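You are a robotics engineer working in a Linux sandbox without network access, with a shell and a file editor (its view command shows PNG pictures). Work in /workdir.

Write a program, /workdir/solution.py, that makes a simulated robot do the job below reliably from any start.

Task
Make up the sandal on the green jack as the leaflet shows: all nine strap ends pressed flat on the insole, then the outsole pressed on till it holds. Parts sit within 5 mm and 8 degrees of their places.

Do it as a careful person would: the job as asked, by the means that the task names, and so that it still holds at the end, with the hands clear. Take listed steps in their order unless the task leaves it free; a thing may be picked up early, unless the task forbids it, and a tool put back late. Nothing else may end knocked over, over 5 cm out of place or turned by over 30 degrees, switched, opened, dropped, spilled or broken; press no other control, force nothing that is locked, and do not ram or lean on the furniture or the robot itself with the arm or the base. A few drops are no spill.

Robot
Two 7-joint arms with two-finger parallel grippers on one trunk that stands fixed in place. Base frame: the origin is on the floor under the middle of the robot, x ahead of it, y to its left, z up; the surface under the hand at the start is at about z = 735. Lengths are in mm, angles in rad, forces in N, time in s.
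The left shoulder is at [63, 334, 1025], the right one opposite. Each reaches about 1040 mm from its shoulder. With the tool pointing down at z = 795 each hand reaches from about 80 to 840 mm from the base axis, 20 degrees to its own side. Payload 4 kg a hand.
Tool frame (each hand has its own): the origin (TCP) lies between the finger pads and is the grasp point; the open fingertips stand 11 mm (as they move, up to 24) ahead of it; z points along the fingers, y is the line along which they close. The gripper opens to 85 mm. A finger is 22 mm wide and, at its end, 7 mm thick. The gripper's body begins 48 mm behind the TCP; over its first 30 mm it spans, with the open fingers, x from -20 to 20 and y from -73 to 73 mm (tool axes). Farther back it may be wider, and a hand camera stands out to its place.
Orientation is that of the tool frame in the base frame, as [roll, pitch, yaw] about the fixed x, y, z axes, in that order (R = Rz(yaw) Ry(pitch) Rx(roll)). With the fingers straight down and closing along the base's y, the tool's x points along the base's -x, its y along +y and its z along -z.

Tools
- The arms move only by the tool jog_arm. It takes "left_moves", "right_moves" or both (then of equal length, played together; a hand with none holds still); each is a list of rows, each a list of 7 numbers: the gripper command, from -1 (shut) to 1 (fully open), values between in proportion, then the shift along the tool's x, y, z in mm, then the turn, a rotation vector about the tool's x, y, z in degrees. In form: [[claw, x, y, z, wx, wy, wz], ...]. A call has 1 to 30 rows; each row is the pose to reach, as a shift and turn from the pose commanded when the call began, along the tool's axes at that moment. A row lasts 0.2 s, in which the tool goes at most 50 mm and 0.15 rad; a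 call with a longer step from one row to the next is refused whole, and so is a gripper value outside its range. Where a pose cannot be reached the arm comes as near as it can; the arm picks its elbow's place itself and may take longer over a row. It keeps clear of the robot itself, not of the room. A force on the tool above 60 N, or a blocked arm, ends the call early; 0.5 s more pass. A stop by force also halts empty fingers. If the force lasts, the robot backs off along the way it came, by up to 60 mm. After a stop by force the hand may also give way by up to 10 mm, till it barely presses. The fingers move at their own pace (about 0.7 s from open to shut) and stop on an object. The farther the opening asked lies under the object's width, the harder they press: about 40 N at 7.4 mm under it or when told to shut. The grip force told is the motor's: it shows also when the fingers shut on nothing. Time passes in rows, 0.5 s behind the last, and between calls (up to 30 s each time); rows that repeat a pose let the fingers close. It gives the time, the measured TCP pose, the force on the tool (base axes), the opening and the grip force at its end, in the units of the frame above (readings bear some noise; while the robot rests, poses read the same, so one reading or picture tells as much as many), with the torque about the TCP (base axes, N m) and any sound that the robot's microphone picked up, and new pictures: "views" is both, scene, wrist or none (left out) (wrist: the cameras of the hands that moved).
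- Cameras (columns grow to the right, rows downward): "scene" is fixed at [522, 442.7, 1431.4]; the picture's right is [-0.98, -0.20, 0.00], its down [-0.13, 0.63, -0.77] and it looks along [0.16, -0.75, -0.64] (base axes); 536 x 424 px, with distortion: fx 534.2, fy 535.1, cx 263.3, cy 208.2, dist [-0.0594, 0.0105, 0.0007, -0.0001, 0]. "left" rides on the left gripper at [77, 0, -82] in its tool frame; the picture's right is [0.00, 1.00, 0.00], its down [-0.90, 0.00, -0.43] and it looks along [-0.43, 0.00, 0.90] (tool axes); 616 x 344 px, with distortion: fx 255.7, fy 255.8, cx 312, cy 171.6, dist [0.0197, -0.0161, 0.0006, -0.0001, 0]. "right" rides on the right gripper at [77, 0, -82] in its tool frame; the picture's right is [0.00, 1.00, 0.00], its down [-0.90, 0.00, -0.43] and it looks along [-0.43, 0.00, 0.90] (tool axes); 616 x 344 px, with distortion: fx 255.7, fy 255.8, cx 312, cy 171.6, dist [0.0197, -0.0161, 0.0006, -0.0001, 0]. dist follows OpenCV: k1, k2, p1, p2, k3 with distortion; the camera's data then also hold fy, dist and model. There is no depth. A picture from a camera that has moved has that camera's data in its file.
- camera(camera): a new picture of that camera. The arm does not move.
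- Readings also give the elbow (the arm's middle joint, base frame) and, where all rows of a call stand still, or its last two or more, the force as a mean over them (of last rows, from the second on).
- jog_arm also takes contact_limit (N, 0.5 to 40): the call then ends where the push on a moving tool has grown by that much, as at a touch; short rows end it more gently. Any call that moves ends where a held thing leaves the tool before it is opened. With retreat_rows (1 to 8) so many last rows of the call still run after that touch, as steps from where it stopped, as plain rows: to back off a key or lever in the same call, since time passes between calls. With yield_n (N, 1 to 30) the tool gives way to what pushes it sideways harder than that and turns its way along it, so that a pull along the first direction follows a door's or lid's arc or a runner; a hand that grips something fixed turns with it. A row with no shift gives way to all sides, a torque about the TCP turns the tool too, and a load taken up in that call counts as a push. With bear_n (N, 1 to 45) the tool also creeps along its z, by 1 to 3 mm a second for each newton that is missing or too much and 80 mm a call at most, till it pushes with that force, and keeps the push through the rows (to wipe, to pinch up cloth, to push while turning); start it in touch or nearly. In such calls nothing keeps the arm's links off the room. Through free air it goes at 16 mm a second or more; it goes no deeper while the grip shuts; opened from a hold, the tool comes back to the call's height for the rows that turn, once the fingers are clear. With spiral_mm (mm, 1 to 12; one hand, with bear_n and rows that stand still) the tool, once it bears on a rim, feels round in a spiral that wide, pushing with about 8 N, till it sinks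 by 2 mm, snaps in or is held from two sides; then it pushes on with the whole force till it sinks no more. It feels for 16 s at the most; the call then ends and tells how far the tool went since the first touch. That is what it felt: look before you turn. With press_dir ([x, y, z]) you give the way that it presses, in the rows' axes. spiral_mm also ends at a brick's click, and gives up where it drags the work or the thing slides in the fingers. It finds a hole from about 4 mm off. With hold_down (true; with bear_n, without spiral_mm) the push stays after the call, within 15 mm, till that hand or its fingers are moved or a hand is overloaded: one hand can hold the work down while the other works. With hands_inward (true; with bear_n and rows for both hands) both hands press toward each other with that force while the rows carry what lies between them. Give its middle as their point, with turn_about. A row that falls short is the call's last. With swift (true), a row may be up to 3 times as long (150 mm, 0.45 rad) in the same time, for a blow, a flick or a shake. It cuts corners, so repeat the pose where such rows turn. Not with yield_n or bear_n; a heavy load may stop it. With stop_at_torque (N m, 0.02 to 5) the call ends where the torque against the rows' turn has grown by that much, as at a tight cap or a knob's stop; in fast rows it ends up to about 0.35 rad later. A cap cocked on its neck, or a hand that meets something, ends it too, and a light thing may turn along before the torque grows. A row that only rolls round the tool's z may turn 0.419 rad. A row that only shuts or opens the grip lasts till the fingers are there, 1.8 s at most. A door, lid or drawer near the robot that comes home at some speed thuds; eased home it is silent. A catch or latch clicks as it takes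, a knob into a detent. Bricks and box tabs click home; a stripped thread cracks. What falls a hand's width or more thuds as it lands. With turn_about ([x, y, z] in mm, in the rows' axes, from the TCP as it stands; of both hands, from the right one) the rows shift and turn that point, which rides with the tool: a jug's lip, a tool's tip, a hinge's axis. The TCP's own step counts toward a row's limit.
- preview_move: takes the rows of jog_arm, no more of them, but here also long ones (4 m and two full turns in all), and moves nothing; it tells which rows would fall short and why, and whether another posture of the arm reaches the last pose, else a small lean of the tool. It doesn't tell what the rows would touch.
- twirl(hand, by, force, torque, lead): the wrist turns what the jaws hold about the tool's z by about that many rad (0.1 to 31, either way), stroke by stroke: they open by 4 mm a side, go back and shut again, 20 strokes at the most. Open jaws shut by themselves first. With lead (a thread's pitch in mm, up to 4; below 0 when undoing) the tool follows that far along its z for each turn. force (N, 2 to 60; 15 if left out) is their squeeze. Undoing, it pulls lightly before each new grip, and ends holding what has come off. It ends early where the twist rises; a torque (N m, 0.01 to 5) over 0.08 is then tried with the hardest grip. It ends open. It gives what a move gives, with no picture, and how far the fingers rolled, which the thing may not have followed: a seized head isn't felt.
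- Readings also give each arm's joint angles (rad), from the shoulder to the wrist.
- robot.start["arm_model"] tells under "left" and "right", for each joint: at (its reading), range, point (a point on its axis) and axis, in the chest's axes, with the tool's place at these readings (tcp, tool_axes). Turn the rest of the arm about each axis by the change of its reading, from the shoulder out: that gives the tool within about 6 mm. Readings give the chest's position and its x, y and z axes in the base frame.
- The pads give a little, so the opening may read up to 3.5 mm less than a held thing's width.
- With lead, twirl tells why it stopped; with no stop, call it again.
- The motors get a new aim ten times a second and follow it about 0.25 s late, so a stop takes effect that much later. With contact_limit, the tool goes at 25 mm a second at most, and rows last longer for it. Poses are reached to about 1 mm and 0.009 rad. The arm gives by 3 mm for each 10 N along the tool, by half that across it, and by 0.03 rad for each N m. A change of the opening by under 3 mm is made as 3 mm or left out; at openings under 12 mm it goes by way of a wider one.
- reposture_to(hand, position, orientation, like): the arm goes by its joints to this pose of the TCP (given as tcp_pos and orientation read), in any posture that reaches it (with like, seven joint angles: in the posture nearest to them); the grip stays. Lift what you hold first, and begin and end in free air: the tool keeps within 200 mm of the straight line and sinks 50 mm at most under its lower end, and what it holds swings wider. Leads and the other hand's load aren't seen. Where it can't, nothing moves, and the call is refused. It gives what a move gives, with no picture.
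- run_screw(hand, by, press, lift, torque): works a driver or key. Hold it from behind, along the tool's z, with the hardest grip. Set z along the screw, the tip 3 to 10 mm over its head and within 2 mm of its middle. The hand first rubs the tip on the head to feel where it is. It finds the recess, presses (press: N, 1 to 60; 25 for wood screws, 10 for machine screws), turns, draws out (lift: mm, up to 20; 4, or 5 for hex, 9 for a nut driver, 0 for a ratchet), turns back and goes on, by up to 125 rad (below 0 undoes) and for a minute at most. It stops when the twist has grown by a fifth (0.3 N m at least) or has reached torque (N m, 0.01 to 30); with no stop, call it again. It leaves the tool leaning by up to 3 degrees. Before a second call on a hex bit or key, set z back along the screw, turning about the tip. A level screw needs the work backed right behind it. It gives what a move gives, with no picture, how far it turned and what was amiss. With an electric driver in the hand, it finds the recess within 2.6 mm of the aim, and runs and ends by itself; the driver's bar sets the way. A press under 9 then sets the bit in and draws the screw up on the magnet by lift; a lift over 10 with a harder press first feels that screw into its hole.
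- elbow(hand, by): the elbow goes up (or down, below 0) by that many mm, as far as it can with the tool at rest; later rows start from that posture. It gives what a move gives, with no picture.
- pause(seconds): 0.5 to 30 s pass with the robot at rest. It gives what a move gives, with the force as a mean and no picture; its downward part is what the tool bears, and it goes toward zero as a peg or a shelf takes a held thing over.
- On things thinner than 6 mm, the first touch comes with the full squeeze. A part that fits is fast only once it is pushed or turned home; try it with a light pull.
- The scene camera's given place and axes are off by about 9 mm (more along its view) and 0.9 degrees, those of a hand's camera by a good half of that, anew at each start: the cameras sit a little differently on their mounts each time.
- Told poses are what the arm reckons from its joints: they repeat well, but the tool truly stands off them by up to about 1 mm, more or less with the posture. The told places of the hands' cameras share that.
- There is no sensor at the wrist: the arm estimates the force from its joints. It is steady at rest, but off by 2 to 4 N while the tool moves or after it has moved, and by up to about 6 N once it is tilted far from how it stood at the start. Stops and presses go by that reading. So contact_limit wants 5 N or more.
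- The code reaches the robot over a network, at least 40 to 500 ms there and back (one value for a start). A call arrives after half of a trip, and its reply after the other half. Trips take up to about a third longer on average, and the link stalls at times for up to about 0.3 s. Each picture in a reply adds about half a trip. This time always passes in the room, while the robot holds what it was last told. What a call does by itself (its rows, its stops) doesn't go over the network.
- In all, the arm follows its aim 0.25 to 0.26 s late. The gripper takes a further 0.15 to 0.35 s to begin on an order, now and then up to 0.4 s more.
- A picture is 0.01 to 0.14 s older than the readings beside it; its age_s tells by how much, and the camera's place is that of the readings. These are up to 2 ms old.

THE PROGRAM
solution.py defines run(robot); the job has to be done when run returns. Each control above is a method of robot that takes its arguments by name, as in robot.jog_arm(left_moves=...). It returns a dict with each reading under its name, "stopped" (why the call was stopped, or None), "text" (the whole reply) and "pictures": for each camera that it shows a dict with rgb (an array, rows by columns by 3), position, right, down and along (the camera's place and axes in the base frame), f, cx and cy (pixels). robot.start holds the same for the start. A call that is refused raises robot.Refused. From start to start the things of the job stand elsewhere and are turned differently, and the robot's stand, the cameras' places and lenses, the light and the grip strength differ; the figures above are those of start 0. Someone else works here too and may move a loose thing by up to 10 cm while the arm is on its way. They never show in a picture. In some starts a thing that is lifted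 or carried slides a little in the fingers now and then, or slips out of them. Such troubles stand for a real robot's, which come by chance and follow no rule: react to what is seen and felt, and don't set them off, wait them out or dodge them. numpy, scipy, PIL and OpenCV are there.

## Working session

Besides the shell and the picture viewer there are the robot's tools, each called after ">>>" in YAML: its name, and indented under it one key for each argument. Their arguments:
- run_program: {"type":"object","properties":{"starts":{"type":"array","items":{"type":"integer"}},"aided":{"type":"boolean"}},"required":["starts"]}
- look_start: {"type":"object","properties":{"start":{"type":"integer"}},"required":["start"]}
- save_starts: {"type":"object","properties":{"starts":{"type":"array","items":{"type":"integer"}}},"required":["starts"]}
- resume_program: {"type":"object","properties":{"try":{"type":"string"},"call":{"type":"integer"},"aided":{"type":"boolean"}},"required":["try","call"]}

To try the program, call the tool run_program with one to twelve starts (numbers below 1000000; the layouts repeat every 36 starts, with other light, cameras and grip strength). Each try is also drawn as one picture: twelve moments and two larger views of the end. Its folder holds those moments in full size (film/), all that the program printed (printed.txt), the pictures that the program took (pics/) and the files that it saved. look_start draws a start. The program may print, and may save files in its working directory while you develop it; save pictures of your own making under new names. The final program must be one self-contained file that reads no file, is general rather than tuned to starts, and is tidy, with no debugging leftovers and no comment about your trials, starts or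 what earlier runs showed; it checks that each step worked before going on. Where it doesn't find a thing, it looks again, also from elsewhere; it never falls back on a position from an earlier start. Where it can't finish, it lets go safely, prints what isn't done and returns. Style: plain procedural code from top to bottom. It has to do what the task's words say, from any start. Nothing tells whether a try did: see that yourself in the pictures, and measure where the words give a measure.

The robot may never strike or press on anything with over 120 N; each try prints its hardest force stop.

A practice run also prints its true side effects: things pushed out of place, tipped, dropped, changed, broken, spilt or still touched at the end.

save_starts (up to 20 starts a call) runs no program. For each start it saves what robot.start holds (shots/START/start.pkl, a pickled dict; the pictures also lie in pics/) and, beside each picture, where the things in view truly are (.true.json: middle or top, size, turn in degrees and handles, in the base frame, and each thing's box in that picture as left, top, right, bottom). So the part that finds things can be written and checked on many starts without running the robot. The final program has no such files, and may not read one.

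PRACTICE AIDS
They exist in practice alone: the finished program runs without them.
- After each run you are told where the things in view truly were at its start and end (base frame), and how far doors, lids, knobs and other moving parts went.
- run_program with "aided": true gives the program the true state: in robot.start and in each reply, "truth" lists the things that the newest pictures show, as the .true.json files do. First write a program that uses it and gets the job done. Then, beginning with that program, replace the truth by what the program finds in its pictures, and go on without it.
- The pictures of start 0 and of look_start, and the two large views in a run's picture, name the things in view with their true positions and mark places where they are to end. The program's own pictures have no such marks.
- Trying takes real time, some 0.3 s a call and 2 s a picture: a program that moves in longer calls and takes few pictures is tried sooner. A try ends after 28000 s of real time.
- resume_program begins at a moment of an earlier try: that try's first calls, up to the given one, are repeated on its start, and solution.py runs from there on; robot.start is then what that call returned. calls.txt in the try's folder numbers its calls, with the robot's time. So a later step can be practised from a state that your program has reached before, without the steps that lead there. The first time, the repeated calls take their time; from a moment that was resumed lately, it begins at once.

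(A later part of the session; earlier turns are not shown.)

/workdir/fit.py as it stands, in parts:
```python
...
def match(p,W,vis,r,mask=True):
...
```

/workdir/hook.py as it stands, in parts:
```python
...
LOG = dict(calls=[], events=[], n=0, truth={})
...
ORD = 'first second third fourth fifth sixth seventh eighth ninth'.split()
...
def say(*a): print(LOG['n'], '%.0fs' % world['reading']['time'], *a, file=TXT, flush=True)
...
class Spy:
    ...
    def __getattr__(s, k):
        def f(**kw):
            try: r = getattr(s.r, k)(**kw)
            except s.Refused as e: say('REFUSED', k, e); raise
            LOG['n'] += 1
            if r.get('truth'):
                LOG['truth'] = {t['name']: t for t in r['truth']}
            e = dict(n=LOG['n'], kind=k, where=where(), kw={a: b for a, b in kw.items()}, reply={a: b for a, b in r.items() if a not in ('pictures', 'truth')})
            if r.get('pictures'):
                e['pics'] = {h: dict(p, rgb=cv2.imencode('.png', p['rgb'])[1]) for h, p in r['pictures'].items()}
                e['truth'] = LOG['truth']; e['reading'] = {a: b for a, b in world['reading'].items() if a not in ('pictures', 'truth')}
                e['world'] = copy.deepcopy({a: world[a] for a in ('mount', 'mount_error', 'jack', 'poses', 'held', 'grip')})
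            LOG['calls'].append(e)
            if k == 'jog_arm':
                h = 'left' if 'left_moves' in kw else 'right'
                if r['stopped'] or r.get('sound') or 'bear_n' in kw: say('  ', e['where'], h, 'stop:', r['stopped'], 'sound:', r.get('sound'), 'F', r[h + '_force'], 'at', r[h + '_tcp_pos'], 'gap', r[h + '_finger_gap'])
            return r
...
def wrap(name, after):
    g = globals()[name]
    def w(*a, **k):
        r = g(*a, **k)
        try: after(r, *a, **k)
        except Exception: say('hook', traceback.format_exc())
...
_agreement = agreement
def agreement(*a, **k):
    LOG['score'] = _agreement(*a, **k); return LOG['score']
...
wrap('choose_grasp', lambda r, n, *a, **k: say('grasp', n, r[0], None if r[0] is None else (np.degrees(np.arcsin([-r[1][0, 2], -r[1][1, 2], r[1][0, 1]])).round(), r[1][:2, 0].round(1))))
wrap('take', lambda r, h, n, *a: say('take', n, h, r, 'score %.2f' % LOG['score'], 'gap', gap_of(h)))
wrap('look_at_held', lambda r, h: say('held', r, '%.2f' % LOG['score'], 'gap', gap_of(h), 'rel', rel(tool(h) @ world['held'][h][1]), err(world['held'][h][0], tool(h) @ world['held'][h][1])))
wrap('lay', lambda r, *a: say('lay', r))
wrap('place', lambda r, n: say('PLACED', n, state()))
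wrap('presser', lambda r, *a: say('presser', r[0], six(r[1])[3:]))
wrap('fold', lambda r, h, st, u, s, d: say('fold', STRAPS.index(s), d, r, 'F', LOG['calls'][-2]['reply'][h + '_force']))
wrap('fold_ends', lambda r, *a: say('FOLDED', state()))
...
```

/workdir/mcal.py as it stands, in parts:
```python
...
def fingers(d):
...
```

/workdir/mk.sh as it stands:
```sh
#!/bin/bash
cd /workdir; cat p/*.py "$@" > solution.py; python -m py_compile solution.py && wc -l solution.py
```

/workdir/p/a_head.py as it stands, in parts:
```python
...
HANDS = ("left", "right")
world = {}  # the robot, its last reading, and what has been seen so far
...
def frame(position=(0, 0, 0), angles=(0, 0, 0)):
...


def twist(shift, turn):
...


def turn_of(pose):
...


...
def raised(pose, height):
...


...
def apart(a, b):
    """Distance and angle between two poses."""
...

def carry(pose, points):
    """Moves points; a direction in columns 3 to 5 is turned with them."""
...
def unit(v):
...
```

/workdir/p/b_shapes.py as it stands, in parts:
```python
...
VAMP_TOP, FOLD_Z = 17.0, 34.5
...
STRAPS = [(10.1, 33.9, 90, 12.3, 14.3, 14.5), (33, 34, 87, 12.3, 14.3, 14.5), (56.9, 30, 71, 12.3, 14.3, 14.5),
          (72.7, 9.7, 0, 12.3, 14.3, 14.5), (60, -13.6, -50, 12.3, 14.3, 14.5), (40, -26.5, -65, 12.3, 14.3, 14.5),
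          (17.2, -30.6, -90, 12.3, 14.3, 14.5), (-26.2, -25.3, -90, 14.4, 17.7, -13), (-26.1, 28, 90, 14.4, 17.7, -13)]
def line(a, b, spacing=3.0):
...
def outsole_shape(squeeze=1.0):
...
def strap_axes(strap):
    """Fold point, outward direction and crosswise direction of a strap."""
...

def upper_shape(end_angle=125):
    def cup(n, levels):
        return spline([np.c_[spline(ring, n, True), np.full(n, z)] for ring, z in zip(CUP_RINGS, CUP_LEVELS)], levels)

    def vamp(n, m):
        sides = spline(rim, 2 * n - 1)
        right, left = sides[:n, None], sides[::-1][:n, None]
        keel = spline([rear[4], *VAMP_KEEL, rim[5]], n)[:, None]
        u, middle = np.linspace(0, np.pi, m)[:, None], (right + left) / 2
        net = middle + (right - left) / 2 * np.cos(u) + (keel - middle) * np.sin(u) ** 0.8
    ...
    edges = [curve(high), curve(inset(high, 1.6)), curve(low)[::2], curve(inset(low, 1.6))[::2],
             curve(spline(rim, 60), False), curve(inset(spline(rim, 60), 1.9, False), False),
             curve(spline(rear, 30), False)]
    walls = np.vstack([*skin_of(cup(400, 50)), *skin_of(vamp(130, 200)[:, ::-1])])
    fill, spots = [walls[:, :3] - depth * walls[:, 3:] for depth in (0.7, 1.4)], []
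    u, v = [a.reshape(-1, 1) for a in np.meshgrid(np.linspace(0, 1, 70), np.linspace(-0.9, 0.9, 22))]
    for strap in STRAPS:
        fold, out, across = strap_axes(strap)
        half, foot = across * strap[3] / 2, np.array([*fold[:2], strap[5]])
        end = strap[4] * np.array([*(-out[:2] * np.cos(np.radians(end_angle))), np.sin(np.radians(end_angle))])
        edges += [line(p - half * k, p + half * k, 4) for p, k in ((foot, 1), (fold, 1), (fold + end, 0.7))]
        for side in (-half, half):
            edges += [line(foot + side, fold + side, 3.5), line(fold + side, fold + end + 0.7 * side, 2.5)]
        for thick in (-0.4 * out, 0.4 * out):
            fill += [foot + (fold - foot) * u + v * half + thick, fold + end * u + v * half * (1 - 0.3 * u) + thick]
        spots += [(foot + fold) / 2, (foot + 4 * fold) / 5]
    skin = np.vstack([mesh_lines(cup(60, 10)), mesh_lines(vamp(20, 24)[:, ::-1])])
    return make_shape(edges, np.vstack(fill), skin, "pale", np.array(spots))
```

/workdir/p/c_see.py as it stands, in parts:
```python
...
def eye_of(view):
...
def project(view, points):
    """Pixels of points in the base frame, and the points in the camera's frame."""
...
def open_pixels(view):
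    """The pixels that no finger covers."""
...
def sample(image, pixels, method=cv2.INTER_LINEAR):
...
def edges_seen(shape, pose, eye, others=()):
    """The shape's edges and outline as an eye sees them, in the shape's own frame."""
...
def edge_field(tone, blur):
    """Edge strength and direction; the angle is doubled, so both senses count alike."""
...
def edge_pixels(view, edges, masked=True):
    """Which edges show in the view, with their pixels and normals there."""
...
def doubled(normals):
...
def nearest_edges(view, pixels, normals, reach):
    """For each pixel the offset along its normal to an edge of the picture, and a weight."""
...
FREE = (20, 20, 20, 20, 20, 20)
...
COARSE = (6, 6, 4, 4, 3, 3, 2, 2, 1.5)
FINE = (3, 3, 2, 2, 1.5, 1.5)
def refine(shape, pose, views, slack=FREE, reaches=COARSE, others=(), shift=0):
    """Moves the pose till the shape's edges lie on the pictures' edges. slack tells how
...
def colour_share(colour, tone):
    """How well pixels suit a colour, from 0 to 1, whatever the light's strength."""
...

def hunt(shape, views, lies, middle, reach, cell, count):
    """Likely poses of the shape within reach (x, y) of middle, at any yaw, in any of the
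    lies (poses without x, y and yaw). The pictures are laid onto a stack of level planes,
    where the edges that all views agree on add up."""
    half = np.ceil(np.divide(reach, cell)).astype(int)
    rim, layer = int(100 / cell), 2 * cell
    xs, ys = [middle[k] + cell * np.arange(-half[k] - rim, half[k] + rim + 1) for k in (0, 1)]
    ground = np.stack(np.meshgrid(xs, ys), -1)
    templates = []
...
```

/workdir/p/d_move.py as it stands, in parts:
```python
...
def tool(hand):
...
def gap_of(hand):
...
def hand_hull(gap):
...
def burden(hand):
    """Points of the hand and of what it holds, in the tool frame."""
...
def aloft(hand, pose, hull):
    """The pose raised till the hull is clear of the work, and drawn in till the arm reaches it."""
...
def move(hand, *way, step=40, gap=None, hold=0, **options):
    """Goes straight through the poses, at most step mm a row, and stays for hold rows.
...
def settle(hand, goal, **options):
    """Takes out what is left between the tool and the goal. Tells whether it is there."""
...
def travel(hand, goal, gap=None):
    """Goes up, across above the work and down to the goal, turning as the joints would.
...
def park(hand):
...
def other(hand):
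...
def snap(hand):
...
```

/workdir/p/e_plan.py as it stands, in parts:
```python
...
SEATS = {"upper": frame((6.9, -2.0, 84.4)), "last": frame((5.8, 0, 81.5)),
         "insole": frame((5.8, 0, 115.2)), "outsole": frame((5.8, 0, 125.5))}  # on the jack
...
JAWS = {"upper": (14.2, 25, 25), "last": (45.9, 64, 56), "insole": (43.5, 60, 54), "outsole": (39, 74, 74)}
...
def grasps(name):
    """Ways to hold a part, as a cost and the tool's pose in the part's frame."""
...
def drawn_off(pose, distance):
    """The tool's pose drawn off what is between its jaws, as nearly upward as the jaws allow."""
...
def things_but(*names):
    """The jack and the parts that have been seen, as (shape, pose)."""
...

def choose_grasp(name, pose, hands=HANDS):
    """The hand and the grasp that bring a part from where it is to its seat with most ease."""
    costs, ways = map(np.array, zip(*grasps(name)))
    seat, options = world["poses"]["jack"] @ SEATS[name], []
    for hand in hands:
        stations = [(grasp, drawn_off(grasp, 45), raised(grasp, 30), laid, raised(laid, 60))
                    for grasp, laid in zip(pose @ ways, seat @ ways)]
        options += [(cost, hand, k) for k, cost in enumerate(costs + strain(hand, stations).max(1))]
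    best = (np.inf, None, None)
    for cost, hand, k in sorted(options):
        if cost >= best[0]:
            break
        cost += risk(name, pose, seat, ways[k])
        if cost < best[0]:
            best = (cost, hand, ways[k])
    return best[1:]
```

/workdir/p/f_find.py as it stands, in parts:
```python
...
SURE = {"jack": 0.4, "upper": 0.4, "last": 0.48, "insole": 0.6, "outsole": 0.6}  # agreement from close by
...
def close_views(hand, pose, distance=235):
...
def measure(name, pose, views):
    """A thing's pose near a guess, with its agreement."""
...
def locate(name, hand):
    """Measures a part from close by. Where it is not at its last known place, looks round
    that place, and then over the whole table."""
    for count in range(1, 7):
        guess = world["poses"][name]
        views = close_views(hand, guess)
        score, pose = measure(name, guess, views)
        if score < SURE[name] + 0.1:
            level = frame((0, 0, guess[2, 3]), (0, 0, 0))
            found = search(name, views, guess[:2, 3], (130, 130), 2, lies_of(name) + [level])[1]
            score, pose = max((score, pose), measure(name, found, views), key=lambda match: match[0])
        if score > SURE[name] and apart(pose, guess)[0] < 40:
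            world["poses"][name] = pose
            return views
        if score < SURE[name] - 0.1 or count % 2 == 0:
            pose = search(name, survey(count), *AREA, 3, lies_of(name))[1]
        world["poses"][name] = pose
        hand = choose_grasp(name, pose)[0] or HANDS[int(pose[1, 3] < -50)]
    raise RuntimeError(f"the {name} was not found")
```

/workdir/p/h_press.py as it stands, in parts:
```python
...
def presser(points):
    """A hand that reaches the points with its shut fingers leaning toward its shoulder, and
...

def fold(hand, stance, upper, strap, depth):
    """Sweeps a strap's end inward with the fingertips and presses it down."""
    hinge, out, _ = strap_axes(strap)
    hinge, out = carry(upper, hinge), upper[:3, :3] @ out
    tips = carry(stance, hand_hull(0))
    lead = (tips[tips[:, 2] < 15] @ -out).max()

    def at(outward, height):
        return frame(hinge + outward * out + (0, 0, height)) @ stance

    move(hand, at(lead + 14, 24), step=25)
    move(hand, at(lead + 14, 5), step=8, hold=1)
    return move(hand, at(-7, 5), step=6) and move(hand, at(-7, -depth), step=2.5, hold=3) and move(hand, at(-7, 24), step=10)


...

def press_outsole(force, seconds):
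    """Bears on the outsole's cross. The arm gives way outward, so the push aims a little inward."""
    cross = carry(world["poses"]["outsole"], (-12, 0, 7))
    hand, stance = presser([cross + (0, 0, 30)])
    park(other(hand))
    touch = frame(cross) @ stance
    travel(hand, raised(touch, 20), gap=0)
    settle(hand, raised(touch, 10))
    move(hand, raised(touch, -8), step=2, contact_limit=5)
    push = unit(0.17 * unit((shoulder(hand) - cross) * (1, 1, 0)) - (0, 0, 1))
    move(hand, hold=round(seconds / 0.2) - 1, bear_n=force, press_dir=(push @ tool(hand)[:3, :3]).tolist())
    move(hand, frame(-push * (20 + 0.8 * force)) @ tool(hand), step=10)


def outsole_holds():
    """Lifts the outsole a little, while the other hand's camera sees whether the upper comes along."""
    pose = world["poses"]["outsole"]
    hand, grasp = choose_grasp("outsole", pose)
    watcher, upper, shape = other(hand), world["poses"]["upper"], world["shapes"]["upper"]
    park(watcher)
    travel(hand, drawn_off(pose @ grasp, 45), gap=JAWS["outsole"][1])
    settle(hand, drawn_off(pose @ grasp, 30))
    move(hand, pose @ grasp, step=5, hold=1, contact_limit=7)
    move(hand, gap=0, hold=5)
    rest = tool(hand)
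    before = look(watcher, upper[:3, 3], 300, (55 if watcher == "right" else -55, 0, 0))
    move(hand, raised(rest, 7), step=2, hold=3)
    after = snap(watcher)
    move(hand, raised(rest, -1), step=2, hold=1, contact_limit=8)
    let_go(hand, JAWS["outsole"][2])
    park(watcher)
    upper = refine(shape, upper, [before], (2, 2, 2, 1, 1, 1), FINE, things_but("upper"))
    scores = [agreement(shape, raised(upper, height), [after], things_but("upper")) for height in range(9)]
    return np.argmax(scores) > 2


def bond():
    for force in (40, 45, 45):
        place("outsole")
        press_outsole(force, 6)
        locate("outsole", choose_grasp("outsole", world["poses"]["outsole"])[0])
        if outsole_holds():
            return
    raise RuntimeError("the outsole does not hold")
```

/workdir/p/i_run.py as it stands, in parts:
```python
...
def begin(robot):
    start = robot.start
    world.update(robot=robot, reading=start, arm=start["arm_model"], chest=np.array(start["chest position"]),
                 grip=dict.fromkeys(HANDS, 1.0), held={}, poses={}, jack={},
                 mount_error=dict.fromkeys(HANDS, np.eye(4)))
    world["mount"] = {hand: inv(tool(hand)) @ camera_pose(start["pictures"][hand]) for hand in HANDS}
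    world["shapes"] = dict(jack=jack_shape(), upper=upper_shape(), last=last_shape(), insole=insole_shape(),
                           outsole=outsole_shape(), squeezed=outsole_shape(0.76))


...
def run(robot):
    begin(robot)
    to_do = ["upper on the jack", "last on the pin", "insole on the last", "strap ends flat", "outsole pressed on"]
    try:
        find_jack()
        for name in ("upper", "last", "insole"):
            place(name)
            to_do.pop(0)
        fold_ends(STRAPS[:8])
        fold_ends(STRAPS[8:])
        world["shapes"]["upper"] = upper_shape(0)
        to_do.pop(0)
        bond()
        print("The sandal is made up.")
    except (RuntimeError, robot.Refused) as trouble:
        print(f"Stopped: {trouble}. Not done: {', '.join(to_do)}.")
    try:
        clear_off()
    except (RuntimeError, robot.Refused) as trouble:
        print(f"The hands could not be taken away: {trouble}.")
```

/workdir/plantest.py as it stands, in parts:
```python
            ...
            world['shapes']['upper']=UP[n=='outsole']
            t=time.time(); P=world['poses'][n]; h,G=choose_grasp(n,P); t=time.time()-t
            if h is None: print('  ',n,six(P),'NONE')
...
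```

View /workdir/v/a.png

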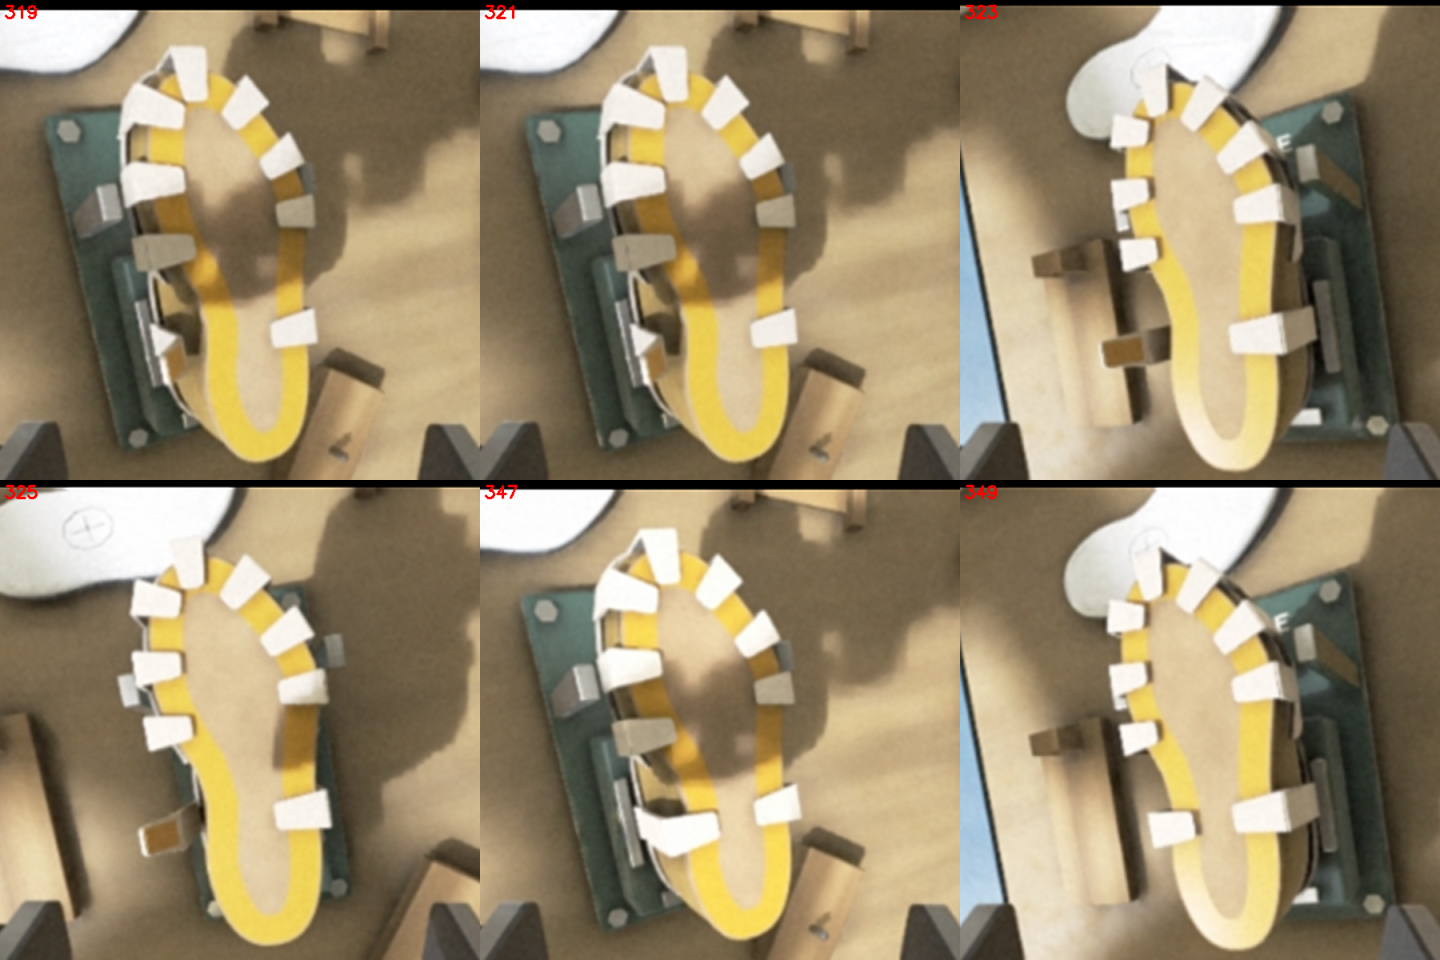

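```bash
cd /workdir; python - <<'E'
s=open('p/b_shapes.py').read()
s=s.replace('''def upper_shape(end_angle=125):
''','''def strap_end(strap, flat):
    """From the fold to the tip of a strap's end, lying flat or standing open."""
    return strap[4] * (-strap_axes(strap)[1] if flat else 0.574 * strap_axes(strap)[1] + (0, 0, 0.819))


def end_edges(strap, flat):
    fold, _, across = strap_axes(strap)
    tip, half = fold + strap_end(strap, flat), across * strap[3] / 2
    corners = [fold - half, tip - 0.7 * half, tip + 0.7 * half, fold + half]
    return np.vstack([line(a, b, 2.5) for a, b in zip(corners, corners[1:])])


def upper_shape(folded=()):
''')
a=s.index("        half, foot = across"); b=s.index("        for thick in")
s=s[:a]+'''        half, foot = across * strap[3] / 2, np.array([*fold[:2], strap[5]])
        end = strap_end(strap, strap in folded)
        edges += [line(p - half, p + half, 4) for p in (foot, fold)] + [end_edges(strap, strap in folded)]
        edges += [line(foot + side, fold + side, 3.5) for side in (-half, half)]
'''+s[b:]
s=s.replace('''        for thick in (-0.4 * out, 0.4 * out):''','''        for thick in (-0.4 * out, 0.4 * out):''')
open('p/b_shapes.py','w').write(s)

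s=open('p/c_see.py').read()
a=s.index('def agreement'); b=s.index('def hunt')
s=s[:a]+'''def colours_at(view, colour, points):
    """How well the points that show in the view suit the colour."""
    pixels = project(view, points)[0]
    return colour_share(colour, sample(view["tone"], pixels))[sample(open_pixels(view), pixels, cv2.INTER_NEAREST) > 0]


def edge_hits(view, edges):
    """How well the picture bears out each of the edges that show in it, from 0 to 1."""
    _, pixels, normals = edge_pixels(view, edges)
    if len(pixels) < 4:
        return np.zeros(0)
    if "sharp" not in view:
        view["sharp"] = edge_field(view["tone"], 0.6)
    offset, weight = nearest_edges(view, pixels, normals, 2)
    aligned = (unit(sample(view["sharp"], pixels)) * doubled(normals)).sum(1)
    return np.minimum(3 * weight, 1) * np.exp(-(offset / 1.2) ** 2) * np.clip(aligned, 0, 1)


def agreement(shape, pose, views, others=()):
    """How well the pictures bear out the shape at this pose, from 0 to 1."""
    hits = np.hstack([edge_hits(view, carry(pose, edges_seen(shape, pose, eye_of(view)[:3, 3], others))) for view in views])
    colours = np.hstack([colours_at(view, shape["colour"], carry(pose, shape["spots"])) for view in views])
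    tint = min(1.0, 0.2 + 1.6 * colours.mean()) if len(colours) else 1.0
    return hits.sum() / (len(hits) + 20) * tint


'''+s[b:]
open('p/c_see.py','w').write(s)

s=open('p/e_plan.py').read()
s=s.replace('''def choose_grasp(name, pose, hands=HANDS):
    """The hand and the grasp that bring a part from where it is to its seat with most ease."""
    costs, ways = map(np.array, zip(*grasps(name)))
    seat, options = world["poses"]["jack"] @ SEATS[name], []
    for hand in hands:
''','''def choose_grasp(name, favoured=None):
    """The hand and the grasp that bring a part from where it is to its seat with most ease."""
    costs, ways = map(np.array, zip(*grasps(name)))
    pose, seat, options = world["poses"][name], world["poses"]["jack"] @ SEATS[name], []
    for hand in HANDS:
''').replace("options += [(cost, hand, k)","options += [(cost - 2 * (hand == favoured), hand, k)")
s+='''def hand_for(name):
    return choose_grasp(name)[0] or HANDS[int(world["poses"][name][1, 3] < -50)]


'''
open('p/e_plan.py','w').write(s)
s=open('p/f_find.py').read()
s=s.replace("hand = choose_grasp(name, pose)[0] or HANDS[int(pose[1, 3] < -50)]","hand = hand_for(name)")
open('p/f_find.py','w').write(s)
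E
cat > p/g_place.py <<'E'
# ---------------------------------------------------------------------------- placing

# How far a part may be off its seat: sideways, in height, and in angle.
FITS = {"upper": (3.0, 2.5, 4.0), "last": (2.5, 2.0, 3.5), "insole": (1.5, 2.5, 3.0), "outsole": (1.5, 3.0, 2.5)}
# How freely one picture may correct the way a part sits in the hand.
IN_HAND = {"upper": FREE, "last": (8, 1, 1, 0.3, 2, 1), "insole": (8, 1, 1, 1, 2, 2), "outsole": (8, 2, 0.5, 0.1, 2, 3)}
PIN = (-25, 0, 0)


def seated(name, pose, seat, allowance=1.0):
    error = inv(seat) @ pose
    return all(np.array([norm(error[:2, 3]), abs(error[2, 3]), norm(turn_of(error))]) < np.multiply(FITS[name], allowance))


def flattened(pose):
    return frame((*pose[:2, 3], 0), (0, 0, turn_of(pose)[2]))


def seat_of(name, hand):
    """Where a part belongs, as this hand's camera sees it. The insole turns with the upper
    about the pin, and the outsole goes where the insole is."""
    jack = world["jack"][hand]
    if name == "insole":
        yaw = turn_of(inv(jack) @ world["poses"]["upper"])[2]
        return jack @ frame(PIN, (0, 0, yaw)) @ inv(frame(PIN)) @ SEATS[name]
    if name == "outsole":
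        return jack @ flattened(inv(jack) @ world["poses"]["insole"] @ inv(SEATS["insole"])) @ SEATS[name]
    return jack @ SEATS[name]


def let_go(hand, opening):
    world["held"].pop(hand, None)
    move(hand, gap=opening, hold=4)
    move(hand, drawn_off(tool(hand), 45), step=12)


def holding(hand):
    return gap_of(hand) > 0.5 * JAWS[world["held"][hand][0]][0]


def grip(hand, name, grasp, views):
    """Shuts the hand on a part, if it is still seen in its place. Tells whether it is held."""
    shape, (width, opening, _), pose = world["shapes"][name], JAWS[name], world["poses"][name]
    park(other(hand))
    if not travel(hand, drawn_off(pose @ grasp, 45), gap=opening):
        return False
    view = snap(hand)
    pose = refine(shape, pose, views + [view], (3, 3, 2, 2, 2, 3), FINE, things_but(name))
    if agreement(shape, pose, [view], things_but(name)) < SURE[name] - 0.25:
        return False
    goal = pose @ grasp
    settle(hand, drawn_off(goal, 30))
    for _ in range(2):
        if move(hand, goal, step=5, hold=1, contact_limit=7):
            break
    if apart(tool(hand), goal)[0] < 4:
        if not move(hand, gap=0, hold=5):
            move(hand, hold=3)
        world["held"][hand] = name, inv(tool(hand)) @ pose
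        if holding(hand) and gap_of(hand) < (64 if name == "outsole" else width + 5):
            return True
    let_go(hand, opening)
    return False


def look_at_held(hand):
    """Measures how the part sits between the fingers. Tells whether it was seen there."""
    name, hold = world["held"][hand]
    if not holding(hand):
        return False
    shape = outsole_shape(min(1, gap_of(hand) / 60)) if name == "outsole" else world["shapes"][name]
    views, others, best = [snap(hand)], things_but(name), (0, None)
    slides = sorted(product((0, -7, 7, -14, 14), (0, 7, 14), (0, -10, 10, -20, 20)), key=norm)
    for x, z, turn in slides:
        guess = tool(hand) @ twist((x, 0, z + 15), (0, turn, 0)) @ frame((0, 0, -15)) @ hold
        pose = refine(shape, guess, views, IN_HAND[name], (8, 8, 6, 4, 3, 2, 2, 1.5), others)
        best = max(best, (agreement(shape, pose, views, others) + 0.05 * (best[1] is None), pose), key=lambda match: match[0])
        if best[0] > SURE[name] + 0.05:
            break
    world["held"][hand] = name, inv(tool(hand)) @ best[1]
    return best[0] > SURE[name] - 0.15


def lay(hand, seat):
    """Lifts the held part, sets it down on its seat and lets go. Tells whether it got there."""
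    name = world["held"][hand][0]

    def over(height):
        return raised(seat, height) @ inv(world["held"][hand][1])

    if not (move(hand, raised(tool(hand), 30), step=8) and travel(hand, aloft(hand, over(35), burden(hand)))
            and look_at_held(hand)):
        return False
    for attempt in range(3):
        if tool(hand)[2, 3] > over(65)[2, 3]:
            move(hand, over(65), step=25)
        move(hand, over(35), step=10, hold=1, contact_limit=8)
        if not look_at_held(hand):
            return False
        settle(hand, over(32), contact_limit=8)
        move(hand, over(8), step=5, contact_limit=6 + 2 * attempt)
        if apart(tool(hand), over(8))[0] < 3:
            move(hand, over(-4), step=2, contact_limit=5)
        elif name == "last" and attempt:
            move(hand, hold=10, bear_n=10, spiral_mm=4, press_dir=(-tool(hand)[2, :3]).tolist())
        if not holding(hand):
            return False
        if tool(hand)[2, 3] < over(4)[2, 3]:
            world["poses"][name] = seat
            let_go(hand, JAWS[name][2])
            return True
        move(hand, raised(tool(hand), 30), step=10)
    raise RuntimeError(f"the {name} does not go onto its seat")


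def slide(hand, seat):
    """Slides the held sole onto its seat without lifting it, and lets go."""
    name = world["held"][hand][0]
    look_at_held(hand)
    pose = tool(hand) @ world["held"][hand][1]
    goal = pose @ flattened(inv(pose) @ seat) @ inv(world["held"][hand][1])
    move(hand, goal, step=1.5, hold=2, contact_limit=12)
    settle(hand, goal, contact_limit=8)
    world["poses"][name] = tool(hand) @ world["held"][hand][1]
    let_go(hand, JAWS[name][2])


def place(name, hand):
    """Brings a part to its seat, and again till it is seen to sit there. Returns the hand that did it."""
    for attempt in range(8):
        views = locate(name, hand)
        hand, pose = views[0]["hand"], world["poses"][name]
        seat = seat_of(name, hand)
        if seated(name, pose, seat, 1 + attempt / 7):
            world["poses"]["upper"] = measure("upper", world["poses"]["upper"], views)[1]
            return hand
        hand, grasp = choose_grasp(name, hand)
        if hand is None:
            raise RuntimeError(f"the {name} lies where no hand can take it")
        if hand != views[0]["hand"] or not grip(hand, name, grasp, views):
            continue
        error = inv(seat) @ pose
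        if name.endswith("sole") and norm(error[:3, 3]) < 15 and abs(error[2, 3]) < 2.5 and norm(turn_of(error)[:2]) < 3:
            slide(hand, seat)
        elif not lay(hand, seat):
            if holding(hand):
                raise RuntimeError(f"the {name} could not be carried to the jack")
            world["held"].pop(hand)
    raise RuntimeError(f"the {name} does not stay on its seat")


E
python - <<'E'
s=open('/workdir/p/h_press.py').read()
a=s.index('def fold('); b=s.index('def press_outsole')
s=s[:a]+'''def fold(hand, stance, strap, height):
    """Sweeps a strap's end inward with the fingertips and presses it down to a height over its fold."""
    upper, (hinge, out, across) = world["poses"]["upper"], strap_axes(strap)
    out, across = upper[:3, :3] @ out, upper[:3, :3] @ across
    hinge = carry(upper, hinge) - 3 * across * (across @ stance[:3, 0])
    tips = carry(stance, hand_hull(0))
    start = (tips[tips[:, 2] < 15] @ -out).max() + 14

    def at(outward, up):
        return frame(hinge + outward * out + (0, 0, up)) @ stance

    return (move(hand, at(start, 24), step=25) and move(hand, at(start, 6), step=8, hold=1)
            and move(hand, at(-8.5, 6), step=5) and move(hand, at(-8.5, height), step=2, hold=3)
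            and move(hand, at(-8.5, 24), step=10))


def lies_flat(strap, views):
    """Whether a strap's end covers the insole's yellow rim, and shows its edges there."""
    upper = world["poses"]["upper"]
    spots = carry(upper, strap_axes(strap)[0] + np.outer((0.65, 0.75), strap_end(strap, True)))
    yellow = np.hstack([colours_at(view, "yellow", spots) for view in views])
    flat, standing = [sum(edge_hits(view, carry(upper, end_edges(strap, way))).sum() for view in views)
                      for way in (True, False)]
    return len(yellow) > 0 and yellow.mean() < 0.4 and flat > 0.7 * standing


def fold_ends():
    """Folds eight ends and then the ninth. Those that spring back are pressed again, deeper."""
    hand, stance = presser([carry(world["poses"]["upper"], strap_axes(strap)[0]) + (20, 0, 24) for strap in STRAPS])
    heights, folded = {strap: [0.5, -1.5, -4, -7] for strap in STRAPS}, []
    while True:
        views = close_views(hand, raised(world["poses"]["upper"], FOLD_Z), 190)
        world["shapes"]["upper"] = upper_shape(folded)
        world["poses"]["upper"] = refine(world["shapes"]["upper"], world["poses"]["upper"], views,
                                         (3, 3, 1, 0.5, 0.5, 2), COARSE[2:], things_but("upper"))
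        folded = [strap for strap in STRAPS if lies_flat(strap, views)]
        if folded == STRAPS:
            world["shapes"]["upper"] = upper_shape(folded)
            return hand
        travel(hand, frame(carry(world["poses"]["upper"], (0, 0, FOLD_Z + 35))) @ stance, gap=0)
        for strap in [strap for strap in STRAPS[:8] if strap not in folded] or STRAPS[8:]:
            if not (heights[strap] and fold(hand, stance, strap, heights[strap].pop(0))):
                raise RuntimeError(f"strap end {STRAPS.index(strap) + 1} does not stay flat")
            folded.append(strap)


'''+s[b:]
s=s.replace('def outsole_holds():','def outsole_holds(hand, views):')
a=s.index('    pose = world["poses"]["outsole"]\n    hand, grasp'); b=s.index('    rest = tool(hand)')
s=s[:a]+'''    hand, grasp = choose_grasp("outsole", hand)
    if hand is None or not grip(hand, "outsole", grasp, views):
        return False
    watcher, upper, shape = other(hand), world["poses"]["upper"], world["shapes"]["upper"]
'''+s[b:]
a=s.index('def bond')
s=s[:a]+'''def bond():
    hand = hand_for("outsole")
    locate("insole", hand)
    for force in (40, 45, 45):
        hand = place("outsole", hand)
        press_outsole(force, 6)
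        if outsole_holds(hand, locate("outsole", hand)):
            return
    raise RuntimeError("the outsole does not hold")


'''
open('/workdir/p/h_press.py','w').write(s)
s=open('/workdir/p/i_run.py').read()
s=s.replace('''            place(name)
''','''            place(name, hand_for(name))
''').replace('''        fold_ends(STRAPS[:8])
        fold_ends(STRAPS[8:])
        world["shapes"]["upper"] = upper_shape(0)
''','''        place("insole", fold_ends())
''').replace(", squeezed=outsole_shape(0.76)","")
open('/workdir/p/i_run.py','w').write(s)
s=open('/workdir/hook.py').read()
s=s.replace("wrap('take', lambda r, h, n, *a: say('take'","wrap('grip', lambda r, h, n, *a: say('grip'").replace("wrap('place', lambda r, n:","wrap('slide', lambda r, *a: say('slid'))\nwrap('place', lambda r, n, *a:")
s=s.replace("wrap('fold', lambda r, h, st, u, s, d: say('fold', STRAPS.index(s), d, r, 'F', LOG['calls'][-2]['reply'][h + '_force']))","""wrap('fold', lambda r, h, st, s, d: (not r or d != .5) and say('fold', STRAPS.index(s), d, r))
def _flat(r, s, views):
    t = LOG['truth'].get(ORD[STRAPS.index(s)] + ' strap end', {}).get('now')
    if t is not None and (abs(t) < 10) != r: say('WRONG FLAT', STRAPS.index(s), r, t)
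wrap('lies_flat', _flat)""")
s=s.replace("'stop:', r['stopped'],","'stop:', (r['stopped'] or '')[11:80],")
open('/workdir/hook.py','w').write(s)
s=open('/workdir/plantest.py').read()
s=s.replace("upper_shape(0)","upper_shape(STRAPS)").replace("choose_grasp(n,P)","choose_grasp(n)")
open('/workdir/plantest.py','w').write(s)
E
./mk.sh hook.py
```

```text
1335 solution.py
```

>>> run_program:
  starts: [9,0,5]
  aided: true

```text
start 9: the program ran to its end; ended at 645 s after 379 calls; force stops 0; side effects: none; picture: runs/024_start9/film.png
truly, at the start (base frame, mm): moulded upper middle [516.0, -135.0, 766.0], turned -122.0 degrees; drilled last middle [534.0, -333.0, 786.0], turned -25.0 degrees; cemented insole middle [782.0, -316.0, 749.0], turned -89.0 degrees; filled outsole middle [745.0, -134.0, 742.0], turned -73.0 degrees; ninth strap end middle [507.0, -122.0, 823.0], turned to 125.0 degrees (shut 0.0, open 125.0); first strap end middle [492.0, -154.0, 814.0], turned to 125.0 degrees (shut 0.0, open 125.0); second strap end middle [480.0, -172.0, 806.0], turned to 125.0 degrees (shut 0.0, open 125.0); eighth strap end middle [485.0, -87.0, 774.0], turned to 125.0 degrees (shut 0.0, open 125.0); peg block middle [513.0, -324.0, 753.0], turned -25.0 degrees; third strap end middle [467.0, -190.0, 794.0], turned to 125.0 degrees (shut 0.0, open 125.0); seventh strap end middle [463.0, -120.0, 755.0], turned to 125.0 degrees (shut 0.0, open 125.0); sixth strap end middle [453.0, -142.0, 750.0], turned to 125.0 degrees (shut 0.0, open 125.0); fourth strap end middle [449.0, -192.0, 769.0], turned to 125.0 degrees (shut 0.0, open 125.0); fifth strap end middle [447.0, -166.0, 753.0], turned to 125.0 degrees (shut 0.0, open 125.0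); left footbed middle [643.0, -515.0, 750.0], turned 10.0 degrees; rib rest middle [642.0, -515.0, 741.0], turned 10.0 degrees
truly, at the end (base frame, mm): moulded upper middle [624.0, -215.0, 819.0], turned 11.0 degrees; drilled last middle [622.0, -213.0, 816.0], turned 11.0 degrees; cemented insole middle [620.0, -215.0, 850.0], turned 11.0 degrees; filled outsole middle [745.0, -134.0, 742.0], turned -73.0 degrees; peg block middle [513.0, -325.0, 753.0], turned -25.0 degrees; eighth strap end middle [601.0, -236.0, 854.0], turned to 0.2 degrees (shut 0.0, open 125.0); ninth strap end middle [594.0, -201.0, 854.0], turned to 0.2 degrees (shut 0.0, open 125.0); wax stick middle [594.0, 432.0, 764.0], turned -80.0 degrees; polishing cloth middle [499.0, 210.0, 755.0], its own corners [[456.0, 322.0, 738.0], [494.0, 227.0, 736.0], [608.0, 121.0, 736.0], [446.0, 241.0, 748.0]], 20% lying open; cream jar middle [582.0, 501.0, 755.0], turned 100.0 degrees; seventh strap end middle [645.0, -234.0, 854.0], turned to 0.2 degrees (shut 0.0, open 125.0); first strap end middle [628.0, -187.0, 854.0], turned to 0.2 degrees (shut 0.0, open 125.0); sixth strap end middle [664.0, -227.0, 854.0], turned to 0.2 degrees (shut 0.0, open 125.0); shoe brush middle [563.0, 599.0, 752.0], turned -80.0 degrees; second strap end middle [651.0, -182.0, 854.0], turned to 0.2 degrees (shut 0.0, open 125.0); fifth strap end middle [679.0, -212.0, 854.0], turned to 0.2 degrees (shut 0.0, open 125.0)
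truly, parts that move: ninth strap end turns from 0 (shut) to 125 (open) degrees: 125 at the start, -0.1 to 125 on the way, 0.2 at the end; first strap end turns from 0 (shut) to 125 (open) degrees: 125 at the start, -0.7 to 125 on the way, 0.2 at the end; second strap end turns from 0 (shut) to 125 (open) degrees: 125 at the start, -0.1 to 125 on the way, 0.2 at the end; eighth strap end turns from 0 (shut) to 125 (open) degrees: 125 at the start, -0.6 to 125 on the way, 0.2 at the end; third strap end turns from 0 (shut) to 125 (open) degrees: 125 at the start, 0 to 125 on the way, 0.2 at the end; seventh strap end turns from 0 (shut) to 125 (open) degrees: 125 at the start, -0.5 to 125 on the way, 0.2 at the end; sixth strap end turns from 0 (shut) to 125 (open) degrees: 125 at the start, -0.4 to 125 on the way, 0.2 at the end; fourth strap end turns from 0 (shut) to 125 (open) degrees: 125 at the start, -0.2 to 125 on the way, 0.2 at the end
Stopped: the insole was not found. Not done: strap ends flat, outsole pressed on.

start 0: the program ran to its end; ended at 323 s after 161 calls; force stops 0; side effects: none; picture: runs/024_start0/film.png
truly, at the start (base frame, mm): moulded upper middle [567.0, -36.0, 769.0], turned -157.0 degrees; drilled last middle [536.0, -341.0, 786.0], turned -38.0 degrees; cemented insole middle [759.0, -328.0, 749.0], turned -123.0 degrees; filled outsole middle [824.0, -131.0, 742.0], turned 102.0 degrees; fifth strap end middle [503.0, -45.0, 810.0], turned to 125.0 degrees (shut 0.0, open 125.0); sixth strap end middle [517.0, -24.0, 810.0], turned to 125.0 degrees (shut 0.0, open 125.0); seventh strap end middle [538.0, -10.0, 810.0], turned to 125.0 degrees (shut 0.0, open 125.0); fourth strap end middle [500.0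, -75.0, 810.0], turned to 125.0 degrees (shut 0.0, open 125.0); third strap end middle [527.0, -90.0, 810.0], turned to 125.0 degrees (shut 0.0, open 125.0); eighth strap end middle [580.0, 2.0, 811.0], turned to 125.0 degrees (shut 0.0, open 125.0); second strap end middle [551.0, -84.0, 810.0], turned to 125.0 degrees (shut 0.0, open 125.0); first strap end middle [573.0, -75.0, 810.0], turned to 125.0 degrees (shut 0.0, open 125.0); left footbed middle [593.0, -507.0, 750.0], turned -6.0 degrees; rib rest middle [593.0, -507.0, 741.0], turned -6.0 degrees; peg block middle [517.0, -327.0, 753.0], turned -38.0 degrees; ninth strap end middle [604.0, -57.0, 811.0], turned to 125.0 degrees (shut 0.0, open 125.0)
truly, at the end (base frame, mm): moulded upper middle [567.0, -36.0, 769.0], turned -157.0 degrees; drilled last middle [536.0, -341.0, 786.0], turned -38.0 degrees; cemented insole middle [759.0, -328.0, 749.0], turned -123.0 degrees; filled outsole middle [824.0, -131.0, 742.0], turned 102.0 degrees; peg block middle [517.0, -327.0, 753.0], turned -38.0 degrees; left footbed middle [593.0, -507.0, 750.0], turned -6.0 degrees; rib rest middle [593.0, -507.0, 741.0], turned -6.0 degrees; third strap end middle [527.0, -90.0, 810.0], turned to 125.0 degrees (shut 0.0, open 125.0); fourth strap end middle [500.0, -75.0, 810.0], turned to 125.0 degrees (shut 0.0, open 125.0); left tread sole middle [583.0, -607.0, 742.0], turned -6.0 degrees; second strap end middle [551.0, -84.0, 810.0], turned to 125.0 degrees (shut 0.0, open 125.0); polishing cloth middle [660.0, 229.0, 755.0], its own corners [[650.0, 349.0, 738.0], [660.0, 246.0, 736.0], [739.0, 113.0, 736.0], [618.0, 273.0, 748.0]], 20% lying open; fifth strap end middle [503.0, -45.0, 810.0], turned to 125.0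 degrees (shut 0.0, open 125.0); first strap end middle [573.0, -75.0, 810.0], turned to 125.0 degrees (shut 0.0, open 125.0)
truly, parts that move: fifth strap end turns from 0 (shut) to 125 (open) degrees: 125 at the start, 125 to 125 on the way, 125 at the end; sixth strap end turns from 0 (shut) to 125 (open) degrees: 125 at the start, 125 to 125 on the way, 125 at the end; seventh strap end turns from 0 (shut) to 125 (open) degrees: 125 at the start, 125 to 125 on the way, 125 at the end; fourth strap end turns from 0 (shut) to 125 (open) degrees: 125 at the start, 125 to 125 on the way, 125 at the end; third strap end turns from 0 (shut) to 125 (open) degrees: 125 at the start, 125 to 125 on the way, 125 at the end; eighth strap end turns from 0 (shut) to 125 (open) degrees: 125 at the start, 125 to 125 on the way, 125 at the end; second strap end turns from 0 (shut) to 125 (open) degrees: 125 at the start, 125 to 125 on the way, 125 at the end; first strap end turns from 0 (shut) to 125 (open) degrees: 125 at the start, 125 to 125 on the way, 125 at the end
Stopped: the upper was not found. Not done: upper on the jack, last on the pin, insole on the last, strap ends flat, outsole pressed on.

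start 5: the program ran to its end; ended at 564 s after 288 calls; force stops 0; side effects: none; picture: runs/024_start5/film.png
truly, at the start (base frame, mm): moulded upper middle [533.0, 36.0, 765.0], turned 11.0 degrees; drilled last middle [526.0, -292.0, 786.0], turned 1.0 degrees; cemented insole middle [681.0, -358.0, 749.0], turned -67.0 degrees; filled outsole middle [770.0, -103.0, 742.0], turned -86.0 degrees; peg block middle [503.0, -293.0, 753.0], turned 1.0 degrees; left footbed middle [561.0, -503.0, 750.0], turned -3.0 degrees; rib rest middle [560.0, -503.0, 741.0], turned -3.0 degrees; eighth strap end middle [504.0, 58.0, 810.0], turned to 125.0 degrees (shut 0.0, open 125.0); left toe strap middle [690.0, -505.0, 759.0], turned -3.0 degrees; seventh strap end middle [547.0, 64.0, 812.0], turned to 125.0 degrees (shut 0.0, open 125.0); left tread sole middle [555.0, -603.0, 742.0], turned -3.0 degrees; left instep strap middle [765.0, -507.0, 758.0], turned -3.0 degrees; ninth strap end middle [497.0, 80.0, 750.0], turned to 125.0 degrees (shut 0.0, open 125.0); first strap end middle [532.0, 88.0, 744.0], turned to 123.2 degrees (shut 0.0, open 125.0); toe rest middle [539.0, -44.0, 753.0], turned 24.0 degrees; second strap end middle [554.0, 93.0, 743.0], turned to 125.0 degrees (shut 0.0, open 125.0)
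truly, at the end (base frame, mm): moulded upper middle [615.0, -208.0, 819.0], turned -4.0 degrees; drilled last middle [613.0, -205.0, 816.0], turned -4.0 degrees; cemented insole middle [615.0, -207.0, 850.0], turned -3.0 degrees; filled outsole middle [615.0, -207.0, 860.0], turned -4.0 degrees; peg block middle [503.0, -293.0, 753.0], turned 1.0 degrees; ninth strap end middle [590.0, -186.0, 854.0], turned to 0.2 degrees (shut 0.0, open 125.0); left footbed middle [561.0, -503.0, 750.0], turned -3.0 degrees; rib rest middle [560.0, -503.0, 741.0], turned -3.0 degrees; first strap end middle [626.0, -182.0, 854.0], turned to 0.2 degrees (shut 0.0, open 125.0); polishing cloth middle [592.0, 236.0, 755.0], its own corners [[577.0, 355.0, 738.0], [592.0, 253.0, 736.0], [677.0, 124.0, 736.0], [548.0, 278.0, 748.0]], 20% lying open; left tread sole middle [555.0, -603.0, 742.0], turned -3.0 degrees; rib rest middle [681.0, -357.0, 741.0], turned -67.0 degrees; left toe strap middle [690.0, -505.0, 759.0], turned -3.0 degrees
truly, parts that move: eighth strap end turns from 0 (shut) to 125 (open) degrees: 125 at the start, -0.5 to 125 on the way, 0.2 at the end; seventh strap end turns from 0 (shut) to 125 (open) degrees: 125 at the start, -0.4 to 125 on the way, 0.2 at the end; ninth strap end turns from 0 (shut) to 125 (open) degrees: 125 at the start, -0.6 to 125 on the way, 0.2 at the end; first strap end turns from 0 (shut) to 125 (open) degrees: 123.2 at the start, 0 to 123.3 on the way, 0.2 at the end; second strap end turns from 0 (shut) to 125 (open) degrees: 125 at the start, 0 to 125 on the way, 0.2 at the end; fourth strap end turns from 0 (shut) to 125 (open) degrees: 125 at the start, 0 to 125 on the way, 0.2 at the end; third strap end turns from 0 (shut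) to 125 (open) degrees: 125 at the start, 0 to 125 on the way, 0.2 at the end; sixth strap end turns from 0 (shut) to 125 (open) degrees: 125 at the start, -0.4 to 125 on the way, 0.2 at the end
The sandal is made up.
```

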